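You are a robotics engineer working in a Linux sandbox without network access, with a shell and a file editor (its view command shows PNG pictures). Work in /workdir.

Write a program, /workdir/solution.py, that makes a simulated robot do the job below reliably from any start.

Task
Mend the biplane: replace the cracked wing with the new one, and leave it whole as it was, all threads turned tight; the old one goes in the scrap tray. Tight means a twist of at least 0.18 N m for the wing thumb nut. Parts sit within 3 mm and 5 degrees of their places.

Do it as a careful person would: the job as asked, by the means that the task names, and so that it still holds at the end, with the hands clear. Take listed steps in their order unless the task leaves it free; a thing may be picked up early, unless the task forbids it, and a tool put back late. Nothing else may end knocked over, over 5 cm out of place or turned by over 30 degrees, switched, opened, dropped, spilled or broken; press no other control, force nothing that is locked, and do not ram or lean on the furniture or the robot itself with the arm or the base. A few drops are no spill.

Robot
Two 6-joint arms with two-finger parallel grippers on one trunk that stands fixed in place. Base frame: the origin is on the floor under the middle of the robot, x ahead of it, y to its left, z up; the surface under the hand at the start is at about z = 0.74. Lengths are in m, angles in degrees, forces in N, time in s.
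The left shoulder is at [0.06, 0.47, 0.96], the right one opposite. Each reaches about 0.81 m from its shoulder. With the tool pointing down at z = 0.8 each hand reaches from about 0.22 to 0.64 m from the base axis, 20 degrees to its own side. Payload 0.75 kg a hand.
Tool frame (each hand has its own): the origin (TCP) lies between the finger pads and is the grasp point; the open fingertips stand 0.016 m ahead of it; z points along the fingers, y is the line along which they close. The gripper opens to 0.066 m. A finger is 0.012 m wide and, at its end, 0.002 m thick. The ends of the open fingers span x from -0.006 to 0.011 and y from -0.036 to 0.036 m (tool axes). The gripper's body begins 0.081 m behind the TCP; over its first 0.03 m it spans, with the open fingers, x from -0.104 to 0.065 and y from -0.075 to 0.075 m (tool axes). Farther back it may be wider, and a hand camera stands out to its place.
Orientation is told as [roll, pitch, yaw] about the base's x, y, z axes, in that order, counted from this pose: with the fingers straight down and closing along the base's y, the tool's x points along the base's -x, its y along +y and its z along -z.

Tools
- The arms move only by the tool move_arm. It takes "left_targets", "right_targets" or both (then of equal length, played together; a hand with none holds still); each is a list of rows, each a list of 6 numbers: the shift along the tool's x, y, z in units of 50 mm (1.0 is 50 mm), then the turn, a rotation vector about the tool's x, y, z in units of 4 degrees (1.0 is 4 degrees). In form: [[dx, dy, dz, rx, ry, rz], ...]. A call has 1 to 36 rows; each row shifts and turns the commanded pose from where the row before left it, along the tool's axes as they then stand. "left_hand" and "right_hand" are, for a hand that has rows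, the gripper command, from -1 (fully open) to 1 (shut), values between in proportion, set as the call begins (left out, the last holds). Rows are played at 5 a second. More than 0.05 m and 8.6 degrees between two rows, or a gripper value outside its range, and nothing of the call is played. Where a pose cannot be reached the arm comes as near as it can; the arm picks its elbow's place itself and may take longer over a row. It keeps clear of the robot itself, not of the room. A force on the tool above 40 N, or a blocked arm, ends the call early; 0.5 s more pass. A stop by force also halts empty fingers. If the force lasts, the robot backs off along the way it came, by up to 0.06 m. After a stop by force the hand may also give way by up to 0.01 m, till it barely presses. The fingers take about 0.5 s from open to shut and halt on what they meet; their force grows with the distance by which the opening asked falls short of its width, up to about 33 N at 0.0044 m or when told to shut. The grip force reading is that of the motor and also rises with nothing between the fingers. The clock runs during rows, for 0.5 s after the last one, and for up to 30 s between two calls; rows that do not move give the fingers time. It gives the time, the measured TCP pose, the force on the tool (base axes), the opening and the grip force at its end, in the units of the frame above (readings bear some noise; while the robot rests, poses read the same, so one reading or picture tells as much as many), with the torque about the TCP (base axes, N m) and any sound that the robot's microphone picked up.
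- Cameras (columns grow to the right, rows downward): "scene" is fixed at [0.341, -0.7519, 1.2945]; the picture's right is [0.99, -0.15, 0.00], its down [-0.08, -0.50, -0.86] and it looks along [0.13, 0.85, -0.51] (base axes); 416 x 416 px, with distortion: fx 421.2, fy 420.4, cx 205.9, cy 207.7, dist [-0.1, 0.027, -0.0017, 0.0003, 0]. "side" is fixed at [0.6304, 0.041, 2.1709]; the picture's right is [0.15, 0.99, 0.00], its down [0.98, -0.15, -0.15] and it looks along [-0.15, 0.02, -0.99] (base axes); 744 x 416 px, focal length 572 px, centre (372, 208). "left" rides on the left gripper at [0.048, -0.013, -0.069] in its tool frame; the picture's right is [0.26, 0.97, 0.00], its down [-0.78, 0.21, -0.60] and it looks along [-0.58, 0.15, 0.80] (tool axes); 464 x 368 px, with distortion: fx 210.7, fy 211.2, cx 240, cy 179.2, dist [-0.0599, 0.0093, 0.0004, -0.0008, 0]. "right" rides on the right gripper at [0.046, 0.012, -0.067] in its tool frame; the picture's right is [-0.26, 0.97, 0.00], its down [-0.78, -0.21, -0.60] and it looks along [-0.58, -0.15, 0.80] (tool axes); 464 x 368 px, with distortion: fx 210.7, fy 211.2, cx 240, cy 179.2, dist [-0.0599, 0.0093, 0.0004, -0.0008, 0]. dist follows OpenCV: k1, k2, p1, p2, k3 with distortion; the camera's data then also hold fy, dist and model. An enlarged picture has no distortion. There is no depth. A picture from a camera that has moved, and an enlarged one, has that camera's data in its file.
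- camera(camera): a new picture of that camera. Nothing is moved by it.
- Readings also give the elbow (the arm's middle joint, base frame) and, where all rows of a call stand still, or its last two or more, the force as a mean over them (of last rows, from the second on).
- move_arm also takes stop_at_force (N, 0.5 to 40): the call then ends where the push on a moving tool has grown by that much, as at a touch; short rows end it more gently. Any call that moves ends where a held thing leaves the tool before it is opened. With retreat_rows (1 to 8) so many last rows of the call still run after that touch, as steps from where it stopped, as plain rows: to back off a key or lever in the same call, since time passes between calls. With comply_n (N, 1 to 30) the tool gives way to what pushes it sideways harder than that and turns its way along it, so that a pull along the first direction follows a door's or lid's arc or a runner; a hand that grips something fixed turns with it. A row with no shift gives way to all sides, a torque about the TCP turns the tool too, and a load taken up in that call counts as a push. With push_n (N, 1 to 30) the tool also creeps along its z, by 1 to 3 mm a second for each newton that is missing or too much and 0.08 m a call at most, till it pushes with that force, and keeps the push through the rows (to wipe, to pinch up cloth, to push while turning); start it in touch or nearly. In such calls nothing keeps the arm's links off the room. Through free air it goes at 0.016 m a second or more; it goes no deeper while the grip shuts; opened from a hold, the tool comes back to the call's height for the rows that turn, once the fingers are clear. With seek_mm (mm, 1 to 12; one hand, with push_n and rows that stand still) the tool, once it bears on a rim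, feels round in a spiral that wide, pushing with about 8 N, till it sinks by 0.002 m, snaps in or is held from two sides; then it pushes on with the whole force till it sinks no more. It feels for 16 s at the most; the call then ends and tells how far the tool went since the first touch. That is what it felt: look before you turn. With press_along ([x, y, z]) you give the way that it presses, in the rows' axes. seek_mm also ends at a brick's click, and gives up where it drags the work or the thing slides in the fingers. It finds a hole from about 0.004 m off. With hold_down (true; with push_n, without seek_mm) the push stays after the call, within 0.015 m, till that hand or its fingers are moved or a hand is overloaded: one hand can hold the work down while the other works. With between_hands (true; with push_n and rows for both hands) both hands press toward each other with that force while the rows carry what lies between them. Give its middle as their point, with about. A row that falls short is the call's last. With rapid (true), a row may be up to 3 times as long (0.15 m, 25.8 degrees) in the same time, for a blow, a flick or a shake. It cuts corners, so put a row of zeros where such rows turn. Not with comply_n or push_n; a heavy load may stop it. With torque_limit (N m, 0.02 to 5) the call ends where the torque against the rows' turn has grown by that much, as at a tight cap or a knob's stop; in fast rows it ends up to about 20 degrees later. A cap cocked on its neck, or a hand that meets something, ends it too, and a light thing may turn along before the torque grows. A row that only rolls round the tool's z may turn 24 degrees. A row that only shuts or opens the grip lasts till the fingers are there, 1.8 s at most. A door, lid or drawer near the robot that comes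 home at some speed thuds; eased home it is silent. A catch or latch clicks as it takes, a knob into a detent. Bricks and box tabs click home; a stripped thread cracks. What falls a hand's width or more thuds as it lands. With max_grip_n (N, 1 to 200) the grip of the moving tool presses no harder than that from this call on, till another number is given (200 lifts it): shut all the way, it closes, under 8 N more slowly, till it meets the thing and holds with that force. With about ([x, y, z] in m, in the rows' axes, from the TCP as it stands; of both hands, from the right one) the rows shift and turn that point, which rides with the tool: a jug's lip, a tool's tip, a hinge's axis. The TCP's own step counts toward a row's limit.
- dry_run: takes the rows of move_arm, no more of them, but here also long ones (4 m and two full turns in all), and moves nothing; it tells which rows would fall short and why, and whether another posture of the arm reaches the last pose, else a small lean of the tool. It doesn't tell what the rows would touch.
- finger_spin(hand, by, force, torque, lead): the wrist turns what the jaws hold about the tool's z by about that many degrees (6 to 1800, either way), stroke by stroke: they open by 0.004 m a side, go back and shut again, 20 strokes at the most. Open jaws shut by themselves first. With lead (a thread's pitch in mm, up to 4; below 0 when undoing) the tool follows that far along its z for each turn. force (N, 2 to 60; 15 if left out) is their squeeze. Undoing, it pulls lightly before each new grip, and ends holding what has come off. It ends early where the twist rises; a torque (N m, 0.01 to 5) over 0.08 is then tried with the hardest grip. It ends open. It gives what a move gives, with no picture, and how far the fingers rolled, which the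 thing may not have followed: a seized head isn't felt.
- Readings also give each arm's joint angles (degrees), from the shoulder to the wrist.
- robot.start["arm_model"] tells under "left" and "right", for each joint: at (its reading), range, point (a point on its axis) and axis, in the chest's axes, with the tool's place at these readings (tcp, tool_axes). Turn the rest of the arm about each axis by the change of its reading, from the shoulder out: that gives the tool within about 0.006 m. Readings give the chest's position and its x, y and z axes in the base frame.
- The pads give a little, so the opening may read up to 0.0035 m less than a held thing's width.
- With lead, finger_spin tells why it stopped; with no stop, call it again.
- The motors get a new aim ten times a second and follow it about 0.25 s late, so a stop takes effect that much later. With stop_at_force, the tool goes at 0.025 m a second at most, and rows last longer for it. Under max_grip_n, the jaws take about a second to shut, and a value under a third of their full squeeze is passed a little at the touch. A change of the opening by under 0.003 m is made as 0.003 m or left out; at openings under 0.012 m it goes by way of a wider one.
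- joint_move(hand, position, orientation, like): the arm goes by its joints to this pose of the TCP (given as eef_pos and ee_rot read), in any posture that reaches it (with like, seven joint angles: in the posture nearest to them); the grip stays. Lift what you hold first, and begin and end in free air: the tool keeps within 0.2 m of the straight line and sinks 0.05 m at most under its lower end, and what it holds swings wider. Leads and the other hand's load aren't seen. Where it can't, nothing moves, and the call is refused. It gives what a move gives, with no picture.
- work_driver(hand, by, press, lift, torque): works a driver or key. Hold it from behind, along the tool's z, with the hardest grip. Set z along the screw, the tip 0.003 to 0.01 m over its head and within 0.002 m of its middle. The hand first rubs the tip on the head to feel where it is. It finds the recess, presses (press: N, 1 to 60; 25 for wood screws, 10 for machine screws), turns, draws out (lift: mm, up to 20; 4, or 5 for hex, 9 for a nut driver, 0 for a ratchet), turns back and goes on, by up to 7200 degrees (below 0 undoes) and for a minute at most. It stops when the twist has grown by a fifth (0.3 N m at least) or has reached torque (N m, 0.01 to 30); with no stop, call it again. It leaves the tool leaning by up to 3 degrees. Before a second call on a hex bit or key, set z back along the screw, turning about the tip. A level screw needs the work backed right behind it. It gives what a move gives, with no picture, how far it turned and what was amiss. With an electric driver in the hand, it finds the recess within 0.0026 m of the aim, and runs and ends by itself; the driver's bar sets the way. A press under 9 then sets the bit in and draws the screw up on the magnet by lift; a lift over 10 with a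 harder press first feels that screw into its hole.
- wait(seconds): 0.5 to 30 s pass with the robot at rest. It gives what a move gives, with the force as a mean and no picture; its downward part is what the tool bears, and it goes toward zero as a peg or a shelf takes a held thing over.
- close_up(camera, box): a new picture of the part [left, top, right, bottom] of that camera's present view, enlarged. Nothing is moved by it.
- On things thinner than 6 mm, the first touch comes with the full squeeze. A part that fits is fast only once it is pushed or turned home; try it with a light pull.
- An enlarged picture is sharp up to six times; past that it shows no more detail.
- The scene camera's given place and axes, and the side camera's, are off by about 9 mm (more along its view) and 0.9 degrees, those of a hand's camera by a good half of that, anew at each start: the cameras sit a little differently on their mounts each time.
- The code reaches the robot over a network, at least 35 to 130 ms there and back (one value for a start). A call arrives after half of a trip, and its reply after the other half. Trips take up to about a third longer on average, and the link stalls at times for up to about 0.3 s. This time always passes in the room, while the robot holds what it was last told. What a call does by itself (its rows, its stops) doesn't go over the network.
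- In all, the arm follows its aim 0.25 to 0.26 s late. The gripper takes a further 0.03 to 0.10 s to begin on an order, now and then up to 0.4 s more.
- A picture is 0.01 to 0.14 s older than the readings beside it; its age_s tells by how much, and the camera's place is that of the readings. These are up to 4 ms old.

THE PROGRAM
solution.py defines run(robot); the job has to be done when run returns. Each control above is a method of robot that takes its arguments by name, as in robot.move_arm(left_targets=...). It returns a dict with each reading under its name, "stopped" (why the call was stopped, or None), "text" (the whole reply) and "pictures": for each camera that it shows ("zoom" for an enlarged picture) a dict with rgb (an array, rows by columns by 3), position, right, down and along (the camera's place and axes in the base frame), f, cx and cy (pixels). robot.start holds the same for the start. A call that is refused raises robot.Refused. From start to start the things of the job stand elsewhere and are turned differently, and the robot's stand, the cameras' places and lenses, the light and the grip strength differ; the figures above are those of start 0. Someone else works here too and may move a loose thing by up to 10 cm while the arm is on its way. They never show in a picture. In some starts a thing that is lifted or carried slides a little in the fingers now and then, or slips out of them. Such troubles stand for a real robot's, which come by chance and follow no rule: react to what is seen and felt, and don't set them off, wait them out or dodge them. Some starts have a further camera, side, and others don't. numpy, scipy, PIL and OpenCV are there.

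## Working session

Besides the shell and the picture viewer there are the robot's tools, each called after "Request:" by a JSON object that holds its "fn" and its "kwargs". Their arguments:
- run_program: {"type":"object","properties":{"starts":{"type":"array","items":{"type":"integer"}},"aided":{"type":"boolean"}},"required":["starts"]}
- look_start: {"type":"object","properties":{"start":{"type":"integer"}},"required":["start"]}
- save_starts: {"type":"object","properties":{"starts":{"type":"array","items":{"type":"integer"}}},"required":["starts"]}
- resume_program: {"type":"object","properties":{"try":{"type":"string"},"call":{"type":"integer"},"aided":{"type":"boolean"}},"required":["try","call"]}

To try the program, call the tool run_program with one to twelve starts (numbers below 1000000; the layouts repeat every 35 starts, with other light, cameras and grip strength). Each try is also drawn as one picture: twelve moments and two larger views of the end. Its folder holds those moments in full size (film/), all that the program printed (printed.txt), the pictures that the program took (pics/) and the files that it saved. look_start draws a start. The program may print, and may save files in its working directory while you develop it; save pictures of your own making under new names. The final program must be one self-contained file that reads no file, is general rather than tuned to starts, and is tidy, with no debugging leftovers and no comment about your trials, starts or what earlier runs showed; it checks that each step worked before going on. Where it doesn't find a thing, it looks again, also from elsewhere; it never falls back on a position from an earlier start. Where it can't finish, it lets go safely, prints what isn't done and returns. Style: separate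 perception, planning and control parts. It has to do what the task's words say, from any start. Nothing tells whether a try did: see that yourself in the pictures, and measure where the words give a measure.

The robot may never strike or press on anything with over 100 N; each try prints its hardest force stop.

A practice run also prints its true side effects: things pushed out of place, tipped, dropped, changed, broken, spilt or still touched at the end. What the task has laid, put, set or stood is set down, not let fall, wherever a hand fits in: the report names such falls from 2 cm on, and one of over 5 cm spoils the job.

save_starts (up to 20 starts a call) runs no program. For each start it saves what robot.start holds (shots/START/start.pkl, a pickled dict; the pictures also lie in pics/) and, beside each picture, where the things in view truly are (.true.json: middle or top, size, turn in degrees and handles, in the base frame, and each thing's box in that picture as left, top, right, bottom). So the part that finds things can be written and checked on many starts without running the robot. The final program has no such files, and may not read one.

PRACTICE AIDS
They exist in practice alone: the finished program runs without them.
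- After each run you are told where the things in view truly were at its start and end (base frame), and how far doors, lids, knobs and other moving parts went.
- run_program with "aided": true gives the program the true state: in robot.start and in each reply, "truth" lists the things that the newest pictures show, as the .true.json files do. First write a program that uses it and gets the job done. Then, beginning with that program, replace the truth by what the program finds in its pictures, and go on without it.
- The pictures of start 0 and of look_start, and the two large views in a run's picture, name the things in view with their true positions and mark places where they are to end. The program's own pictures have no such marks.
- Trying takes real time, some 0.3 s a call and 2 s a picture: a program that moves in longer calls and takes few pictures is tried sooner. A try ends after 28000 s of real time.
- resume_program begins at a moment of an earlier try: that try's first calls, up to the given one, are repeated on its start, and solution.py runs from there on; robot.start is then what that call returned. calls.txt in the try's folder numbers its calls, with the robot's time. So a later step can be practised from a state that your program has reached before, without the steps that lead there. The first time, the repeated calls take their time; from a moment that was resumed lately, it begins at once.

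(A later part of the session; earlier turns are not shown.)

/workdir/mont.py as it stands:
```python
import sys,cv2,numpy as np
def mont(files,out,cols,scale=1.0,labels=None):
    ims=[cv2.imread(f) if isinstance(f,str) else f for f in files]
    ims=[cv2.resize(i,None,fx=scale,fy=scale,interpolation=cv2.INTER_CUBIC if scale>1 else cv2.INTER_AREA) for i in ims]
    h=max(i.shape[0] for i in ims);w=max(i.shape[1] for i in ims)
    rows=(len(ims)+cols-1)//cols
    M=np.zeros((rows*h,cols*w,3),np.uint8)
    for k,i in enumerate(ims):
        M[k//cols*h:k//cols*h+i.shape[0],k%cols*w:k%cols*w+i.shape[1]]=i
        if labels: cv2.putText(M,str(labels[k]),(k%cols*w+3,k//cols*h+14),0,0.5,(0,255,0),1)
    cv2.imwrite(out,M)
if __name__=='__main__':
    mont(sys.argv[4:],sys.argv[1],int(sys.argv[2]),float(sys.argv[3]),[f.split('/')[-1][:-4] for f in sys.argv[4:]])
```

View /workdir/tmp/a.png

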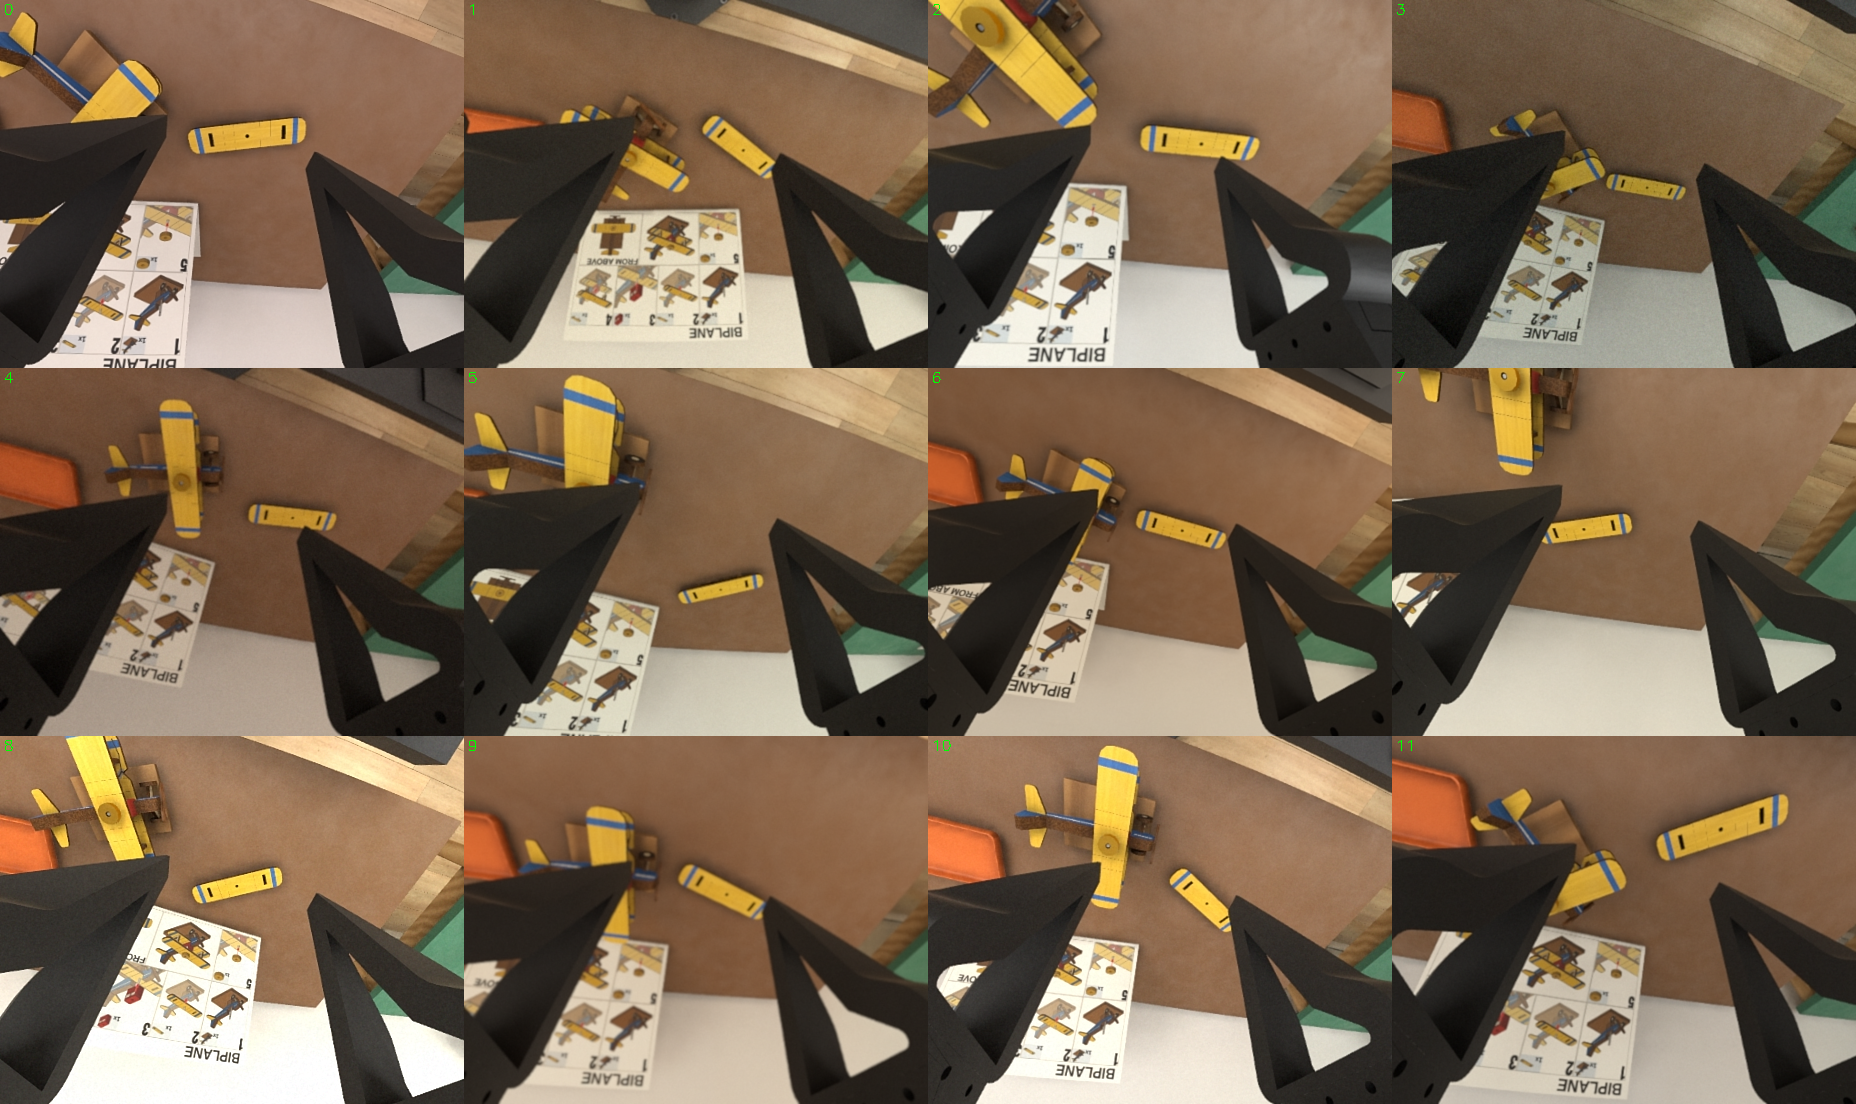

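View /workdir/tmp/b.png

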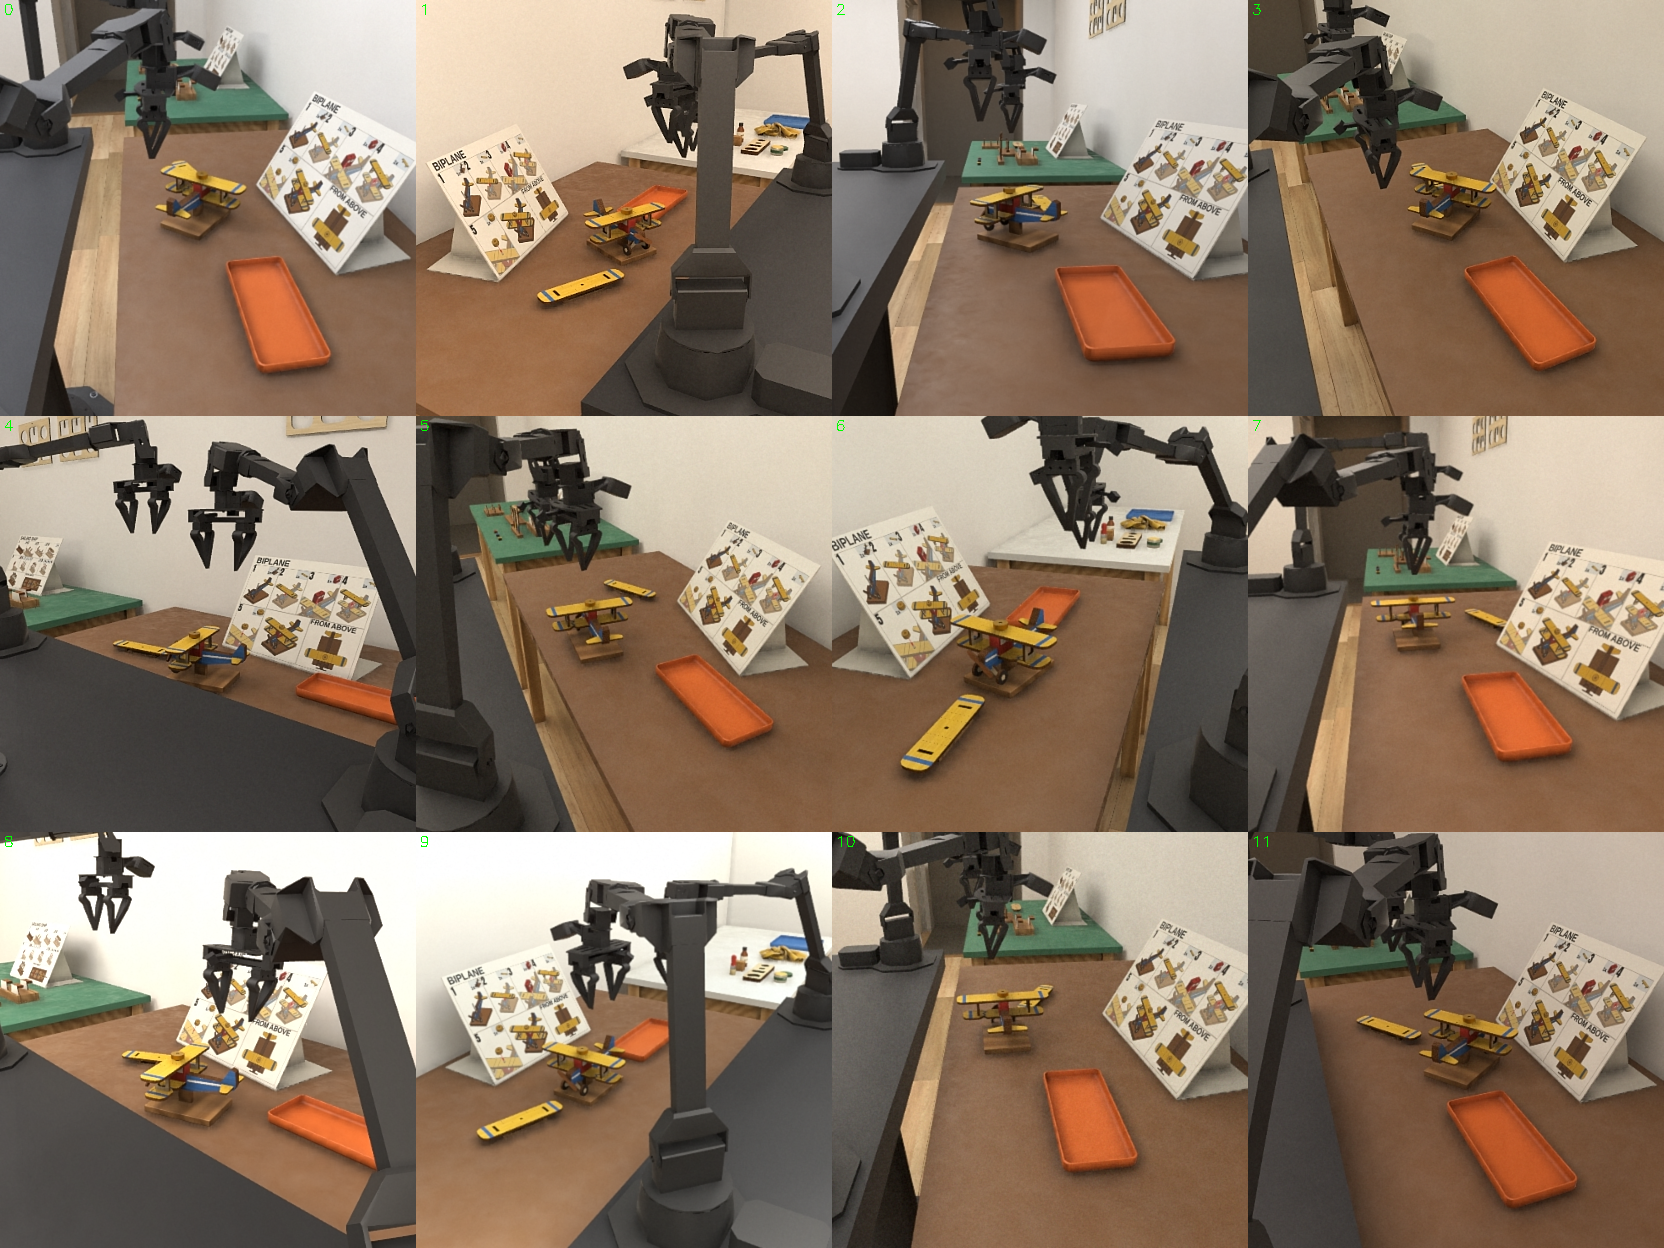

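```bash
cd /workdir; cat > solution.py <<'E'
import numpy as np, pickle
def run(robot):
    print([a for a in dir(robot) if not a.startswith('_')])
    print(robot.start.get('truth'))
    r=robot.close_up(camera='scene',box=[255,85,416,280])
    print({k:v for k,v in r.items() if k!='pictures'}, {c:{k:(v if k!='rgb' else v.shape) for k,v in p.items()} for c,p in r['pictures'].items()})
    r=robot.close_up(camera='scene',box=[150,150,250,250])
    r=robot.close_up(camera='side',box=[350,170,450,270])
    r=robot.close_up(camera='side',box=[310,280,530,416])
    r=robot.close_up(camera='left',box=[180,90,320,180])
    print({c:{k:(v if k!='rgb' else v.shape) for k,v in p.items()} for c,p in r['pictures'].items()})
    r=robot.camera(camera='left')
    print(r['text'],list(r['pictures']))
    r=robot.move_arm(left_targets=[[0,0,-0.2,0,0,0]])
    print(r['text'],list(r['pictures']),list(r))
    r=robot.dry_run(left_targets=[[-10,0,0,0,0,0]])
    print(r)
    r=robot.wait(seconds=1)
    print(r['text'],list(r['pictures']),list(r))
E
```

```text
(no output)
```

Request:
{"fn": "run_program", "kwargs": {"starts": [0], "aided": true}}

```text
start 0: the program ran to its end; ended at 3 s after 9 calls; force stops 0; side effects: none; picture: runs/003_start0/film.png
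truly, at the start (base frame, m): biplane fuselage middle [0.451, 0.126, 0.799], turned 140.0 degrees; new wing middle [0.472, 0.361, 0.757], turned -72.0 degrees; red cabin block middle [0.473, 0.152, 0.822], turned 140.0 degrees; upper wing middle [0.473, 0.152, 0.822], turned 140.0 degrees; wing thumb nut middle [0.473, 0.152, 0.852], turned 140.0 degrees; cracked wing middle [0.473, 0.152, 0.801], turned 140.0 degrees; scrap tray top [0.55, -0.2, 0.744], turned -90.0 degrees; scrap tray middle [0.55, -0.2, 0.751], turned -90.0 degrees
truly, at the end (base frame, m): biplane fuselage middle [0.451, 0.126, 0.799], turned 140.0 degrees; new wing middle [0.472, 0.361, 0.757], turned -72.0 degrees; red cabin block middle [0.473, 0.152, 0.822], turned 140.0 degrees; upper wing middle [0.473, 0.152, 0.822], turned 140.0 degrees; wing thumb nut middle [0.473, 0.152, 0.852], turned 140.0 degrees; cracked wing middle [0.473, 0.152, 0.801], turned 140.0 degrees; scrap tray top [0.55, -0.2, 0.744], turned -90.0 degrees; wing rest middle [0.472, 0.361, 0.747], turned -72.0 degrees; scrap tray middle [0.55, -0.2, 0.751], turned -90.0 degrees
tretched; short by 0.309 m and 0.0 degrees; no clear posture reaches the last pose from here)', 'truth': [{'name': 'biplane fuselage', 'centre': [0.451, 0.126, 0.799], 'size': [0.11, 0.196, 0.117], 'yaw': 140.0, 'tilt': 0, 'foot_top_z': [0.74, 0.857]}, {'name': 'new wing', 'centre': [0.472, 0.361, 0.757], 'size': [0.2, 0.046, 0.006], 'yaw': -72.0, 'tilt': 0, 'foot_top_z': [0.754, 0.76]}, {'name': 'red cabin block', 'centre': [0.473, 0.152, 0.822], 'size': [0.024, 0.045, 0.036], 'yaw': 140.0, 'tilt': 0, 'foot_top_z': [0.804, 0.84]}, {'name': 'upper wing', 'centre': [0.473, 0.152, 0.822], 'size': [0.224, 0.046, 0.048], 'yaw': 140.0, 'tilt':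 0, 'foot_top_z': [0.798, 0.846]}, {'name': 'wing thumb nut', 'centre': [0.473, 0.152, 0.852], 'size': [0.028, 0.028, 0.013], 'yaw': 140.0, 'tilt': 0, 'foot_top_z': [0.846, 0.859]}, {'name': 'cracked wing', 'centre': [0.473, 0.152, 0.801], 'size': [0.2, 0.046, 0.006], 'yaw': 140.0, 'tilt': 0, 'foot_top_z': [0.798, 0.804]}, {'name': 'scrap tray', 'top': [0.55, -0.2, 0.744], 'size': [0.26, 0.11], 'yaw': -90.0}, {'name': 'wing rest', 'centre': [0.472, 0.361, 0.747], 'size': [0.11, 0.034, 0.014], 'yaw': -72.0, 'tilt': 0, 'foot_top_z': [0.74, 0.754]}, {'name': 'scrap tray', 'centre': [0.55, -0.2, 0.751], 'size': [0.27, 0.12, 0.022], 'yaw': -90.0, 'tilt': 0, 'foot_top_z': [0.74, 0.762]}], 'pictures': {}}
time: 3.0
left_eef_pos: [0.3784, 0.3097, 1.0322]
left_ee_rot: [0.5, 1.3, -0.1]
left_ft_force: [-3.3, 1.1, -4.0]
left_mean force: [-2.95, 1.38, -4.53]
left_torque: [-0.05, -0.23, 0.02]
left_width: 0.0661
left_finger_force: 0.0
left_joint angles: [26.6, 0.5, 0.0, 94.7, 0.2, 86.2, 26.5]
left_elbow: [0.116, 0.4422, 1.2592]
right_eef_pos: [0.3511, -0.0311, 1.015]
right_ee_rot: [-0.9, 0.6, 0.3]
right_ft_force: [-5.9, -8.7, -4.3]
right_mean force: [-6.48, -9.63, -4.68]
right_torque: [0.18, -0.1, 0.01]
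right_width: 0.0661
right_finger_force: 0.1
right_joint angles: [56.4, 39.5, 0.0, 38.8, 0.1, 102.8, 56.1]
right_elbow: [0.1908, -0.273, 1.154]
chest position: [-0.0001, 0.0001, 0.9601]
chest axes: [[1.0, 0.0, 0.0], [0.0, 1.0, 0.0], [0.0, 0.0, 1.0]] [] ['stopped', 'text', 'time', 'left_eef_pos', 'left_ee_rot', 'left_ft_force', 'left_mean force', 'left_torque', 'left_width', 'left_finger_force', 'left_joint angles', 'left_elbow', 'right_eef_pos', 'right_ee_rot', 'right_ft_force', 'right_mean force', 'right_torque', 'right_width', 'right_finger_force', 'right_joint angles', 'right_elbow', 'chest position', 'chest axes', 'truth', 'pictures']
```

```bash
cd /workdir; ls -R runs/003_start0; cat runs/003_start0/calls.txt; cut -c1-700 runs/003_start0/printed.txt | head -60
```

```text
runs/003_start0:
calls.txt
film
film.png
pics
printed.txt
solution.py

runs/003_start0/film:
00_0s.png
01_0s.png
02_0s.png
03_0s.png
04_0s.png
05_0s.png
06_3s.png
07_3s.png
08_3s.png
09_3s.png
10_3s.png
11_3s.png

runs/003_start0/pics:
000_left.json
000_left.png
000_right.json
000_right.png
000_scene.json
000_scene.png
000_side.json
000_side.png
001_zoom.json
001_zoom.png
002_zoom.json
002_zoom.png
003_zoom.json
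003_zoom.png
004_zoom.json
004_zoom.png
005_zoom.json
005_zoom.png
006_left.json
006_left.png
1 0.1 s close_up
2 0.1 s close_up
3 0.2 s close_up
4 0.3 s close_up
5 0.6 s close_up
6 0.6 s camera
7 1.4 s move_arm
8 1.4 s dry_run
9 3.0 s wait
['Refused', 'start']
[{'name': 'biplane fuselage', 'centre': [0.451, 0.126, 0.799], 'size': [0.11, 0.196, 0.117], 'yaw': 140.0, 'tilt': 0, 'foot_top_z': [0.74, 0.857]}, {'name': 'new wing', 'centre': [0.472, 0.361, 0.757], 'size': [0.2, 0.046, 0.006], 'yaw': -72.0, 'tilt': 0, 'foot_top_z': [0.754, 0.76]}, {'name': 'red cabin block', 'centre': [0.473, 0.152, 0.822], 'size': [0.024, 0.045, 0.036], 'yaw': 140.0, 'tilt': 0, 'foot_top_z': [0.804, 0.84]}, {'name': 'upper wing', 'centre': [0.473, 0.152, 0.822], 'size': [0.224, 0.046, 0.048], 'yaw': 140.0, 'tilt': 0, 'foot_top_z': [0.798, 0.846]}, {'name': 'wing thumb nut', 'centre': [0.473, 0.152, 0.852], 'size': [0.028, 0.028, 0.013], 'yaw': 140.0, 'tilt': 0, 'foot_to
{'stopped': None, 'text': '2.07 times; it has an f, cx and cy of its own', '2.07 times; it has an f, cx and cy of its own': '', 'truth': [{'name': 'biplane fuselage', 'centre': [0.451, 0.126, 0.799], 'size': [0.11, 0.196, 0.117], 'yaw': 140.0, 'tilt': 0, 'foot_top_z': [0.74, 0.857]}, {'name': 'new wing', 'centre': [0.472, 0.361, 0.757], 'size': [0.2, 0.046, 0.006], 'yaw': -72.0, 'tilt': 0, 'foot_top_z': [0.754, 0.76]}, {'name': 'red cabin block', 'centre': [0.473, 0.152, 0.822], 'size': [0.024, 0.045, 0.036], 'yaw': 140.0, 'tilt': 0, 'foot_top_z': [0.804, 0.84]}, {'name': 'upper wing', 'centre': [0.473, 0.152, 0.822], 'size': [0.224, 0.046, 0.048], 'yaw': 140.0, 'tilt': 0, 'foot_top_z': [0.7
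{'zoom': {'position': array([0.3322, 0.2956, 1.0962]), 'right': array([-0.2542,  0.9672,  0.01  ]), 'down': array([0.7858, 0.2005, 0.5851]), 'along': array([ 0.5638,  0.1566, -0.8109]), 'f': 685.8, 'cx': 198.0, 'cy': 333.2, 'age_s': 0.043, 'rgb': (374, 464, 3)}}
taken ['left']
time: 1.4
left_eef_pos: [0.3781, 0.3098, 1.0318]
left_ee_rot: [0.5, 1.3, -0.1]
left_ft_force: [-2.4, 0.0, -4.1]
left_torque: [-0.01, -0.22, -0.02]
left_width: 0.0661
left_finger_force: 0.0
left_joint angles: [26.6, 0.5, 0.0, 94.8, 0.2, 86.1, 26.5]
left_elbow: [0.116, 0.4422, 1.2592]
right_eef_pos: [0.3511, -0.0311, 1.0148]
right_ee_rot: [-0.9, 0.7, 0.3]
right_ft_force: [-7.2, -10.5, -5.9]
right_torque: [0.18, -0.06, -0.01]
right_width: 0.0661
right_finger_force: 0.1
right_joint angles: [56.4, 39.5, 0.0, 38.9, 0.1, 102.8, 56.1]
right_elbow: [0.1908, -0.273, 1.154]
left joints allow a turn about the tool's z of: [200.0, -140.0]
chest position: [-0.0001, 0.0001, 0.9601]
chest axes: [[1.0, 0.0, 0.0], [0.0, 1.0, 0.0], [0.0, 0.0, 1.0]] [] ['stopped', 'text', 'time', 'left_eef_pos', 'left_ee_rot', 'left_ft_force', 'left_torque', 'left_width', 'left_finger_force', 'left_joint angles', 'left_elbow', 'right_eef_pos', 'right_ee_rot', 'right_ft_force', 'right_torque', 'right_width', 'right_finger_force', 'right_joint angles', 'right_elbow', "left joints allow a turn about the tool's z of", 'chest position', 'chest axes', 'truth', 'pictures']
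{'stopped': None, 'text': 'left hand would fall short: row 1 (row 1: the arm is stretched; short by 0.309 m and 0.0 degrees; no clear posture reaches the last pose from here)', 'left hand would fall short': 'row 1 (row 1: the arm is stretched; short by 0.309 m and 0.0 degrees; no clear posture reaches the last pose from here)', 'truth': [{'name': 'biplane fuselage', 'centre': [0.451, 0.126, 0.799], 'size': [0.11, 0.196, 0.117], 'yaw': 140.0, 'tilt': 0, 'foot_top_z': [0.74, 0.857]}, {'name': 'new wing', 'centre': [0.472, 0.361, 0.757], 'size': [0.2, 0.046, 0.006], 'yaw': -72.0, 'tilt': 0, 'foot_top_z': [0.754, 0.76]}, {'name': 'red cabin block', 'centre': [0.473, 0.152, 0.822], 'size': [0.024
time: 3.0
left_eef_pos: [0.3784, 0.3097, 1.0322]
left_ee_rot: [0.5, 1.3, -0.1]
left_ft_force: [-3.3, 1.1, -4.0]
left_mean force: [-2.95, 1.38, -4.53]
left_torque: [-0.05, -0.23, 0.02]
left_width: 0.0661
left_finger_force: 0.0
left_joint angles: [26.6, 0.5, 0.0, 94.7, 0.2, 86.2, 26.5]
left_elbow: [0.116, 0.4422, 1.2592]
right_eef_pos: [0.3511, -0.0311, 1.015]
right_ee_rot: [-0.9, 0.6, 0.3]
right_ft_force: [-5.9, -8.7, -4.3]
right_mean force: [-6.48, -9.63, -4.68]
right_torque: [0.18, -0.1, 0.01]
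right_width: 0.0661
right_finger_force: 0.1
right_joint angles: [56.4, 39.5, 0.0, 38.8, 0.1, 102.8, 56.1]
right_elbow: [0.1908, -0.273, 1.154]
chest position: [-0.0001, 0.0001, 0.9601]
chest axes: [[1.0, 0.0, 0.0], [0.0, 1.0, 0.0], [0.0, 0.0, 1.0]] [] ['stopped', 'text', 'time', 'left_eef_pos', 'left_ee_rot', 'left_ft_force', 'left_mean force', 'left_torque', 'left_width', 'left_finger_force', 'left_joint angles', 'left_elbow', 'right_eef_pos', 'right_ee_rot', 'right_ft_force', 'right_mean force', 'right_torque', 'right_width', 'right_finger_force', 'right_joint angles', 'right_elbow', 'chest position', 'chest axes', 'truth', 'pictures']
```

```bash
cd /workdir; python3 mont.py tmp/a.png 3 1.4 runs/003_start0/pics/00[1-5]_zoom.png
```

```text
(no output)
```

View /workdir/tmp/a.png

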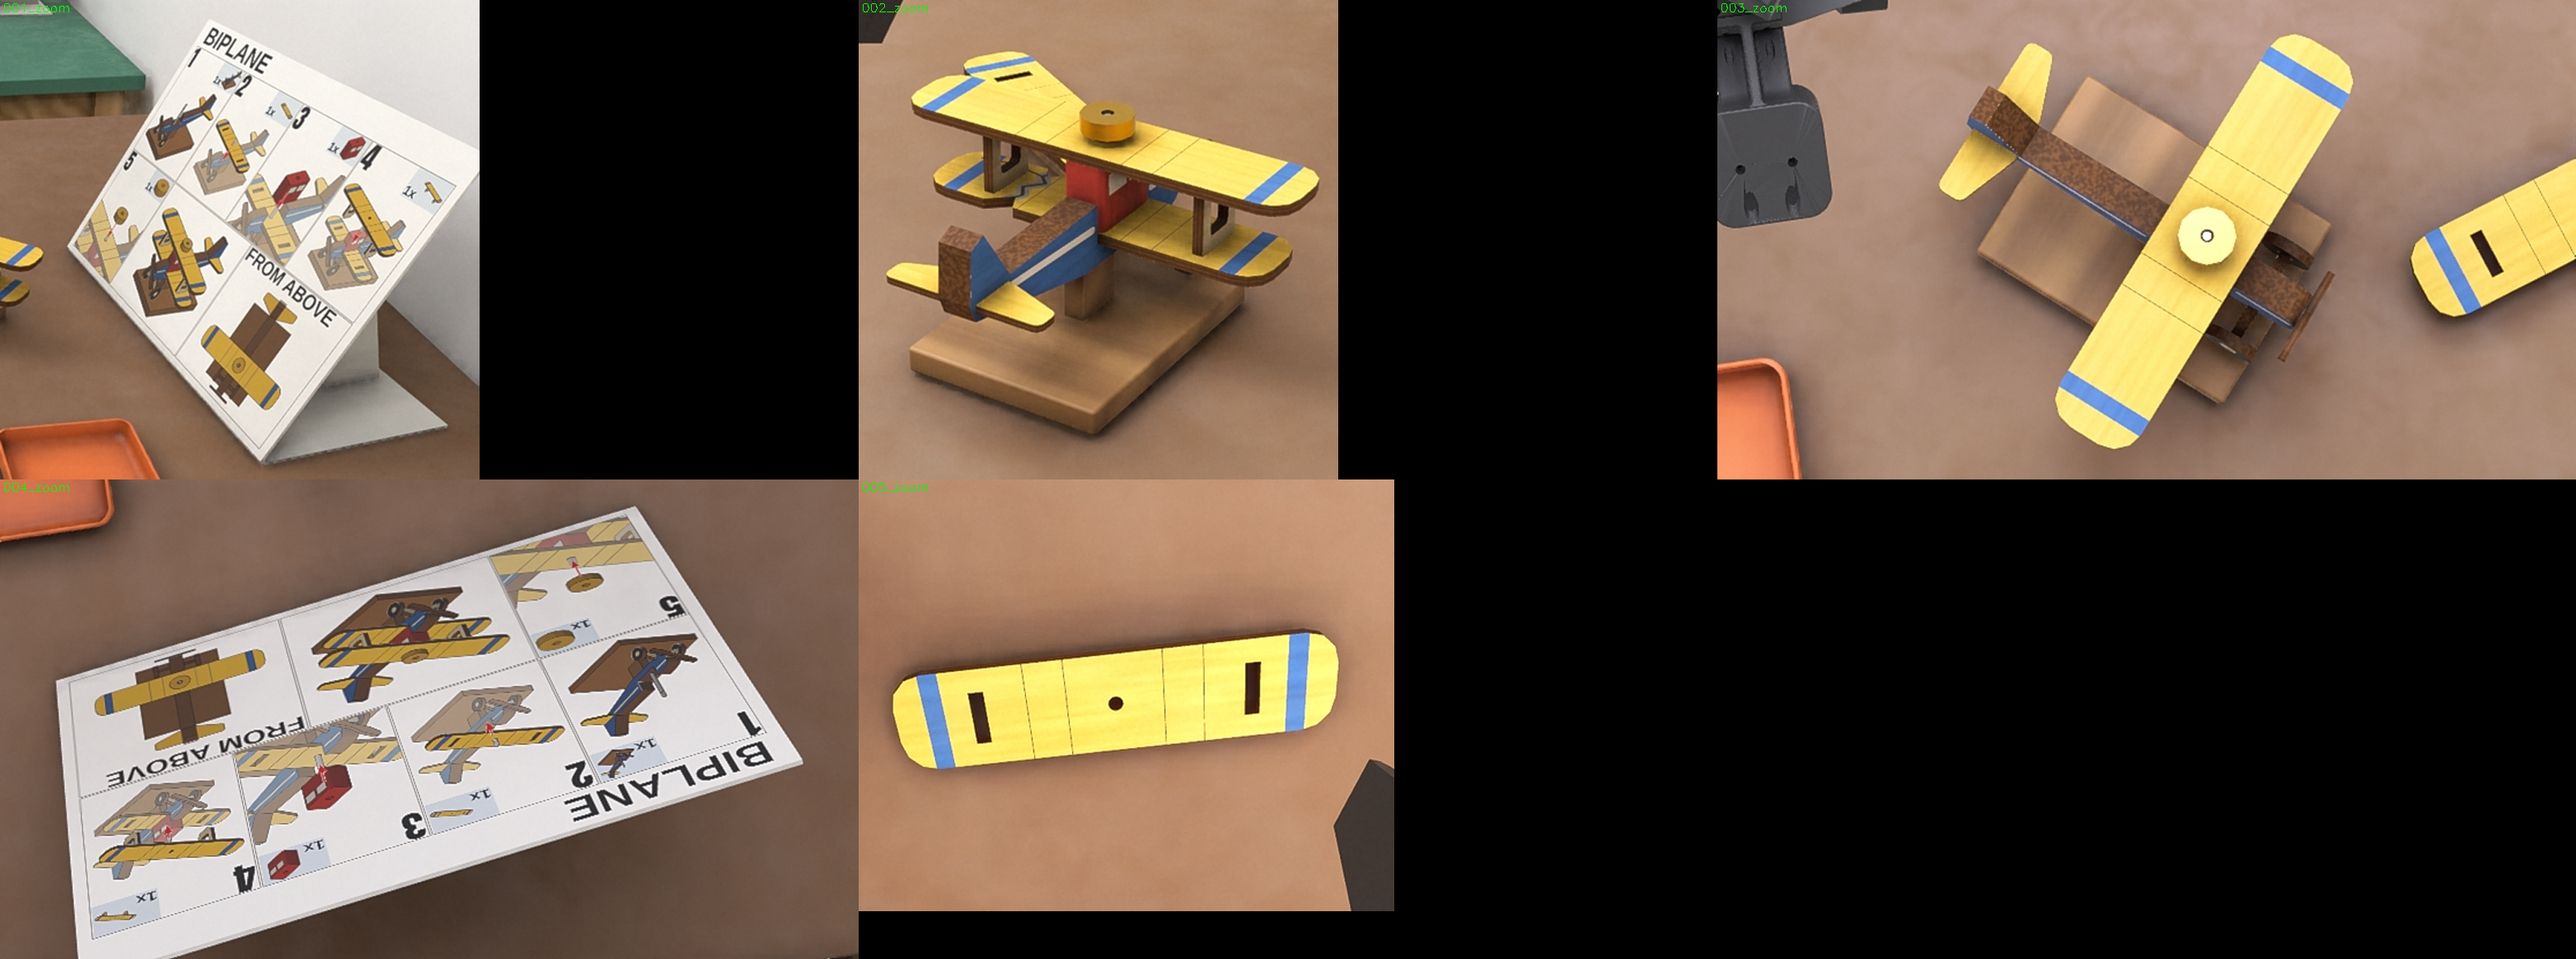

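```bash
cd /workdir; cat > xlib.py <<'E'
import numpy as np, pickle
from scipy.spatial.transform import Rotation as Rot
R0=np.diag([-1.,1.,-1.])
def rot_of(rpy): return Rot.from_euler('xyz',rpy,degrees=True).as_matrix()@R0
def rpy_of(R): return Rot.from_matrix(R@R0).as_euler('xyz',degrees=True)
LOG=[]
class X:
    def __init__(s,robot):
        s.robot=robot; s.r=robot.start; s.n=0
        s.cmd={h:s.pose(h) for h in('left','right')}
    def call(s,name,**k):
        r=getattr(s.robot,name)(**k); s.n+=1
        if 'left_eef_pos' in r: s.r=r
        LOG.append((s.n,name,k,{a:b for a,b in r.items()},s.r if s.r is not r and 'pictures' in r and r['pictures'] else None))
        return r
    def pose(s,h): return np.array(s.r[h+'_eef_pos'],float),rot_of(s.r[h+'_ee_rot'])
    def rows(s,p0,Ra,p1,Rb,step=0.03,dstep=8):
        rv=Rot.from_matrix(Ra.T@Rb).as_rotvec()
        n=int(max(1,np.ceil(np.linalg.norm(p1-p0)/step),np.ceil(np.degrees(np.linalg.norm(rv))/dstep)))
        out=[];R=Ra
        for i in range(n):
            out.append([float(v) for v in list(R.T@(p1-p0)/n/0.05)+list(np.degrees(rv)/n/4)])
            R=R@Rot.from_rotvec(rv/n).as_matrix()
        return out
    def goto(s,h,p,rpy=None,R=None,step=0.03,**k):
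        p0,Ra=s.pose(h)
        Rb=R if R is not None else (Ra if rpy is None else rot_of(rpy))
        rows=s.rows(p0,Ra,np.array(p,float),Rb,step)
        while len(rows)>36:
            s.call('move_arm',**{h+'_targets':rows[:36]}); rows=rows[36:]
        r=s.call('move_arm',**{h+'_targets':rows},**k); s.show(h,'goto %s'%np.round(p,4)); return r
    def rel(s,h,d,n=1,**k):
        p0,Ra=s.pose(h)
        r=s.call('move_arm',**{h+'_targets':[list(map(float,Ra.T@np.array(d)/0.05/n))+[0,0,0]]*n},**k); s.show(h,'rel %s'%(np.array(d)*1000)); return r
    def show(s,h,t=''):
        r=s.r
        print(s.n,t,'t',r['time'],r[h+'_eef_pos'],r[h+'_ee_rot'],'F',r[h+'_ft_force'],'T',r[h+'_torque'],'w',r[h+'_width'],r[h+'_finger_force'],'q',r[h+'_joint angles'],r['stopped'] or '')
    def save(s): pickle.dump(LOG,open('log.pkl','wb'))
E
cat > e.py <<'E'
def run(robot):
    x=X(robot);h='left'
    x.show(h)
    for i in range(3): x.rel(h,[0,0,0])
    x.goto(h,[0.43,0.30,0.93],[0,0,0])
    for i in range(2): x.rel(h,[0,0,0])
    for d in ([0.03,0,0],[-0.03,0,0],[0,0.03,0],[0,-0.03,0],[0,0,0.03],[0,0,-0.03]):
        x.rel(h,d)
    for ax in range(3):
        for sg in (1,-1):
            for i in range(8):
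                d=np.zeros(3);d[ax]=sg*0.001
                x.rel(h,d)
    x.call('wait',seconds=3);x.show(h,'wait')
    # new wing views
    for p,rpy in (([0.472,0.361,0.90],[0,0,18]),([0.472,0.361,0.86],[0,0,18]),([0.472,0.361,0.86],[0,20,18]),([0.472,0.361,0.86],[0,0,-72]),([0.472,0.361,0.86],[0,0,108]),
        ([0.473,0.152,0.96],[0,0,50]),([0.473,0.152,0.92],[0,0,50]),([0.473,0.152,0.92],[0,0,-40]),([0.473,0.152,0.92],[0,0,-130])):
        q=x.pose(h)[0]
        if abs(q[1]-p[1])>0.1: x.goto(h,[q[0],q[1],0.96])
        x.goto(h,p,rpy);x.goto(h,p,rpy);x.goto(h,p,rpy)
        x.call('camera',camera=h)
        x.call('close_up',camera=h,box=[124,0,356,184])
    x.save()
E
cat xlib.py e.py > solution.py
```

```text
(no output)
```

Request:
{"fn": "run_program", "kwargs": {"starts": [0], "aided": true}}

```text
start 0: the program ran to its end; ended at 86 s after 107 calls; force stops 0; side effects: none; picture: runs/004_start0/film.png
truly, at the start (base frame, m): biplane fuselage middle [0.451, 0.126, 0.799], turned 140.0 degrees; new wing middle [0.472, 0.361, 0.757], turned -72.0 degrees; red cabin block middle [0.473, 0.152, 0.822], turned 140.0 degrees; upper wing middle [0.473, 0.152, 0.822], turned 140.0 degrees; wing thumb nut middle [0.473, 0.152, 0.852], turned 140.0 degrees; cracked wing middle [0.473, 0.152, 0.801], turned 140.0 degrees; scrap tray top [0.55, -0.2, 0.744], turned -90.0 degrees; scrap tray middle [0.55, -0.2, 0.751], turned -90.0 degrees
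truly, at the end (base frame, m): biplane fuselage middle [0.451, 0.126, 0.799], turned 140.0 degrees; new wing middle [0.472, 0.361, 0.757], turned -72.0 degrees; red cabin block middle [0.473, 0.152, 0.822], turned 140.0 degrees; upper wing middle [0.473, 0.152, 0.822], turned 140.0 degrees; wing thumb nut middle [0.473, 0.152, 0.852], turned 140.0 degrees; cracked wing middle [0.473, 0.152, 0.801], turned 140.0 degrees; scrap tray top [0.55, -0.2, 0.744], turned -90.0 degrees; leaflet middle [0.776, 0.101, 0.873], turned -82.0 degrees; scrap tray middle [0.55, -0.2, 0.751], turned -90.0 degrees
1] 
84 goto [0.472 0.361 0.86 ] t 68.8 [0.4713, 0.3614, 0.8606] [0.0, 0.0, 108.3] F [-2.7, 1.3, -3.5] T [-0.13, -0.16, 0.04] w 0.0661 0.1 q [14.8, 22.2, 0.0, 99.0, 0.0, 58.8, 123.1] 
87 goto [0.4713 0.3614 0.96  ] t 70.3 [0.4723, 0.3604, 0.9552] [0.3, -0.2, 108.2] F [0.0, 0.1, -5.3] T [-0.13, -0.14, 0.07] w 0.0661 0.0 q [14.9, 15.7, 0.0, 89.4, 0.0, 75.4, 123.1] 
88 goto [0.473 0.152 0.96 ] t 72.5 [0.4732, 0.1529, 0.9692] [-0.7, -0.8, 49.9] F [-11.0, 8.3, -3.1] T [-0.04, -0.18, 0.0] w 0.0661 0.1 q [37.8, 34.4, 0.0, 56.6, -0.7, 88.3, 87.7] 
89 goto [0.473 0.152 0.96 ] t 73.2 [0.4748, 0.1498, 0.966] [-0.9, -0.3, 49.8] F [1.3, -0.9, 3.4] T [0.18, 0.13, 0.0] w 0.0661 0.2 q [37.8, 35.0, 0.0, 56.1, -0.3, 88.0, 87.5] 
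90 goto [0.473 0.152 0.96 ] t 74.0 [0.4717, 0.151, 0.9598] [0.1, 0.0, 49.8] F [1.7, -1.7, 3.8] T [0.18, 0.14, 0.0] w 0.0661 0.0 q [37.8, 35.2, 0.0, 57.0, 0.0, 87.9, 87.5] 
93 goto [0.473 0.152 0.92 ] t 75.2 [0.4714, 0.1516, 0.9196] [0.1, 0.0, 49.8] F [2.6, -2.1, 3.3] T [0.18, 0.14, -0.05] w 0.0661 0.0 q [37.7, 36.1, 0.0, 63.2, 0.1, 80.9, 87.4] 
94 goto [0.473 0.152 0.92 ] t 75.9 [0.4722, 0.1533, 0.9168] [0.4, 0.1, 50.0] F [-10.0, 6.2, -1.0] T [-0.09, -0.22, -0.05] w 0.0661 0.1 q [37.5, 36.2, 0.0, 63.4, 0.1, 80.7, 87.5] 
95 goto [0.473 0.152 0.92 ] t 76.7 [0.4724, 0.1533, 0.9192] [0.6, 0.1, 50.0] F [-11.2, 8.3, -3.0] T [-0.07, -0.19, -0.02] w 0.0661 0.1 q [37.5, 36.3, 0.0, 62.8, 0.1, 81.5, 87.5] 
98 goto [0.473 0.152 0.92 ] t 79.7 [0.4747, 0.1516, 0.9172] [0.0, -0.3, -39.7] F [-1.0, 0.5, 0.1] T [-0.09, -0.2, -0.04] w 0.0661 0.0 q [37.5, 36.4, 0.0, 63.1, 0.0, 80.3, -2.3] 
99 goto [0.473 0.152 0.92 ] t 80.5 [0.474, 0.1523, 0.9172] [0.0, 0.0, -39.7] F [7.0, -4.6, 0.1] T [-0.11, -0.18, -0.02] w 0.0661 0.0 q [37.5, 36.4, 0.0, 63.1, 0.0, 80.6, -2.3] 
100 goto [0.473 0.152 0.92 ] t 81.2 [0.471, 0.1543, 0.9174] [-0.1, 0.9, -39.8] F [-4.2, 3.3, -3.5] T [-0.13, -0.18, 0.03] w 0.0661 0.0 q [37.5, 36.3, 0.0, 63.1, 0.0, 81.5, -2.4] 
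103 goto [0.473 0.152 0.92 ] t 84.3 [0.474, 0.1516, 0.9185] [0.2, 0.4, -130.1] F [8.6, -7.8, 0.2] T [0.11, 0.15, 0.03] w 0.0661 0.0 q [37.7, 36.3, 0.0, 63.0, -0.4, 80.5, -92.3] 
104 goto [0.473 0.152 0.92 ] t 85.1 [0.4725, 0.1515, 0.9187] [-0.1, 0.1, -130.2] F [6.4, -3.9, -1.1] T [0.04, -0.06, 0.02] w 0.0661 0.1 q [37.7, 36.3, 0.0, 63.0, -0.1, 80.9, -92.5] 
105 goto [0.473 0.152 0.92 ] t 85.8 [0.4721, 0.151, 0.9189] [-0.1, -0.1, -130.2] F [3.2, -3.1, -2.4] T [-0.1, -0.22, 0.01] w 0.0661 0.1 q [37.7, 36.2, 0.0, 63.0, 0.0, 80.8, -92.5]
```

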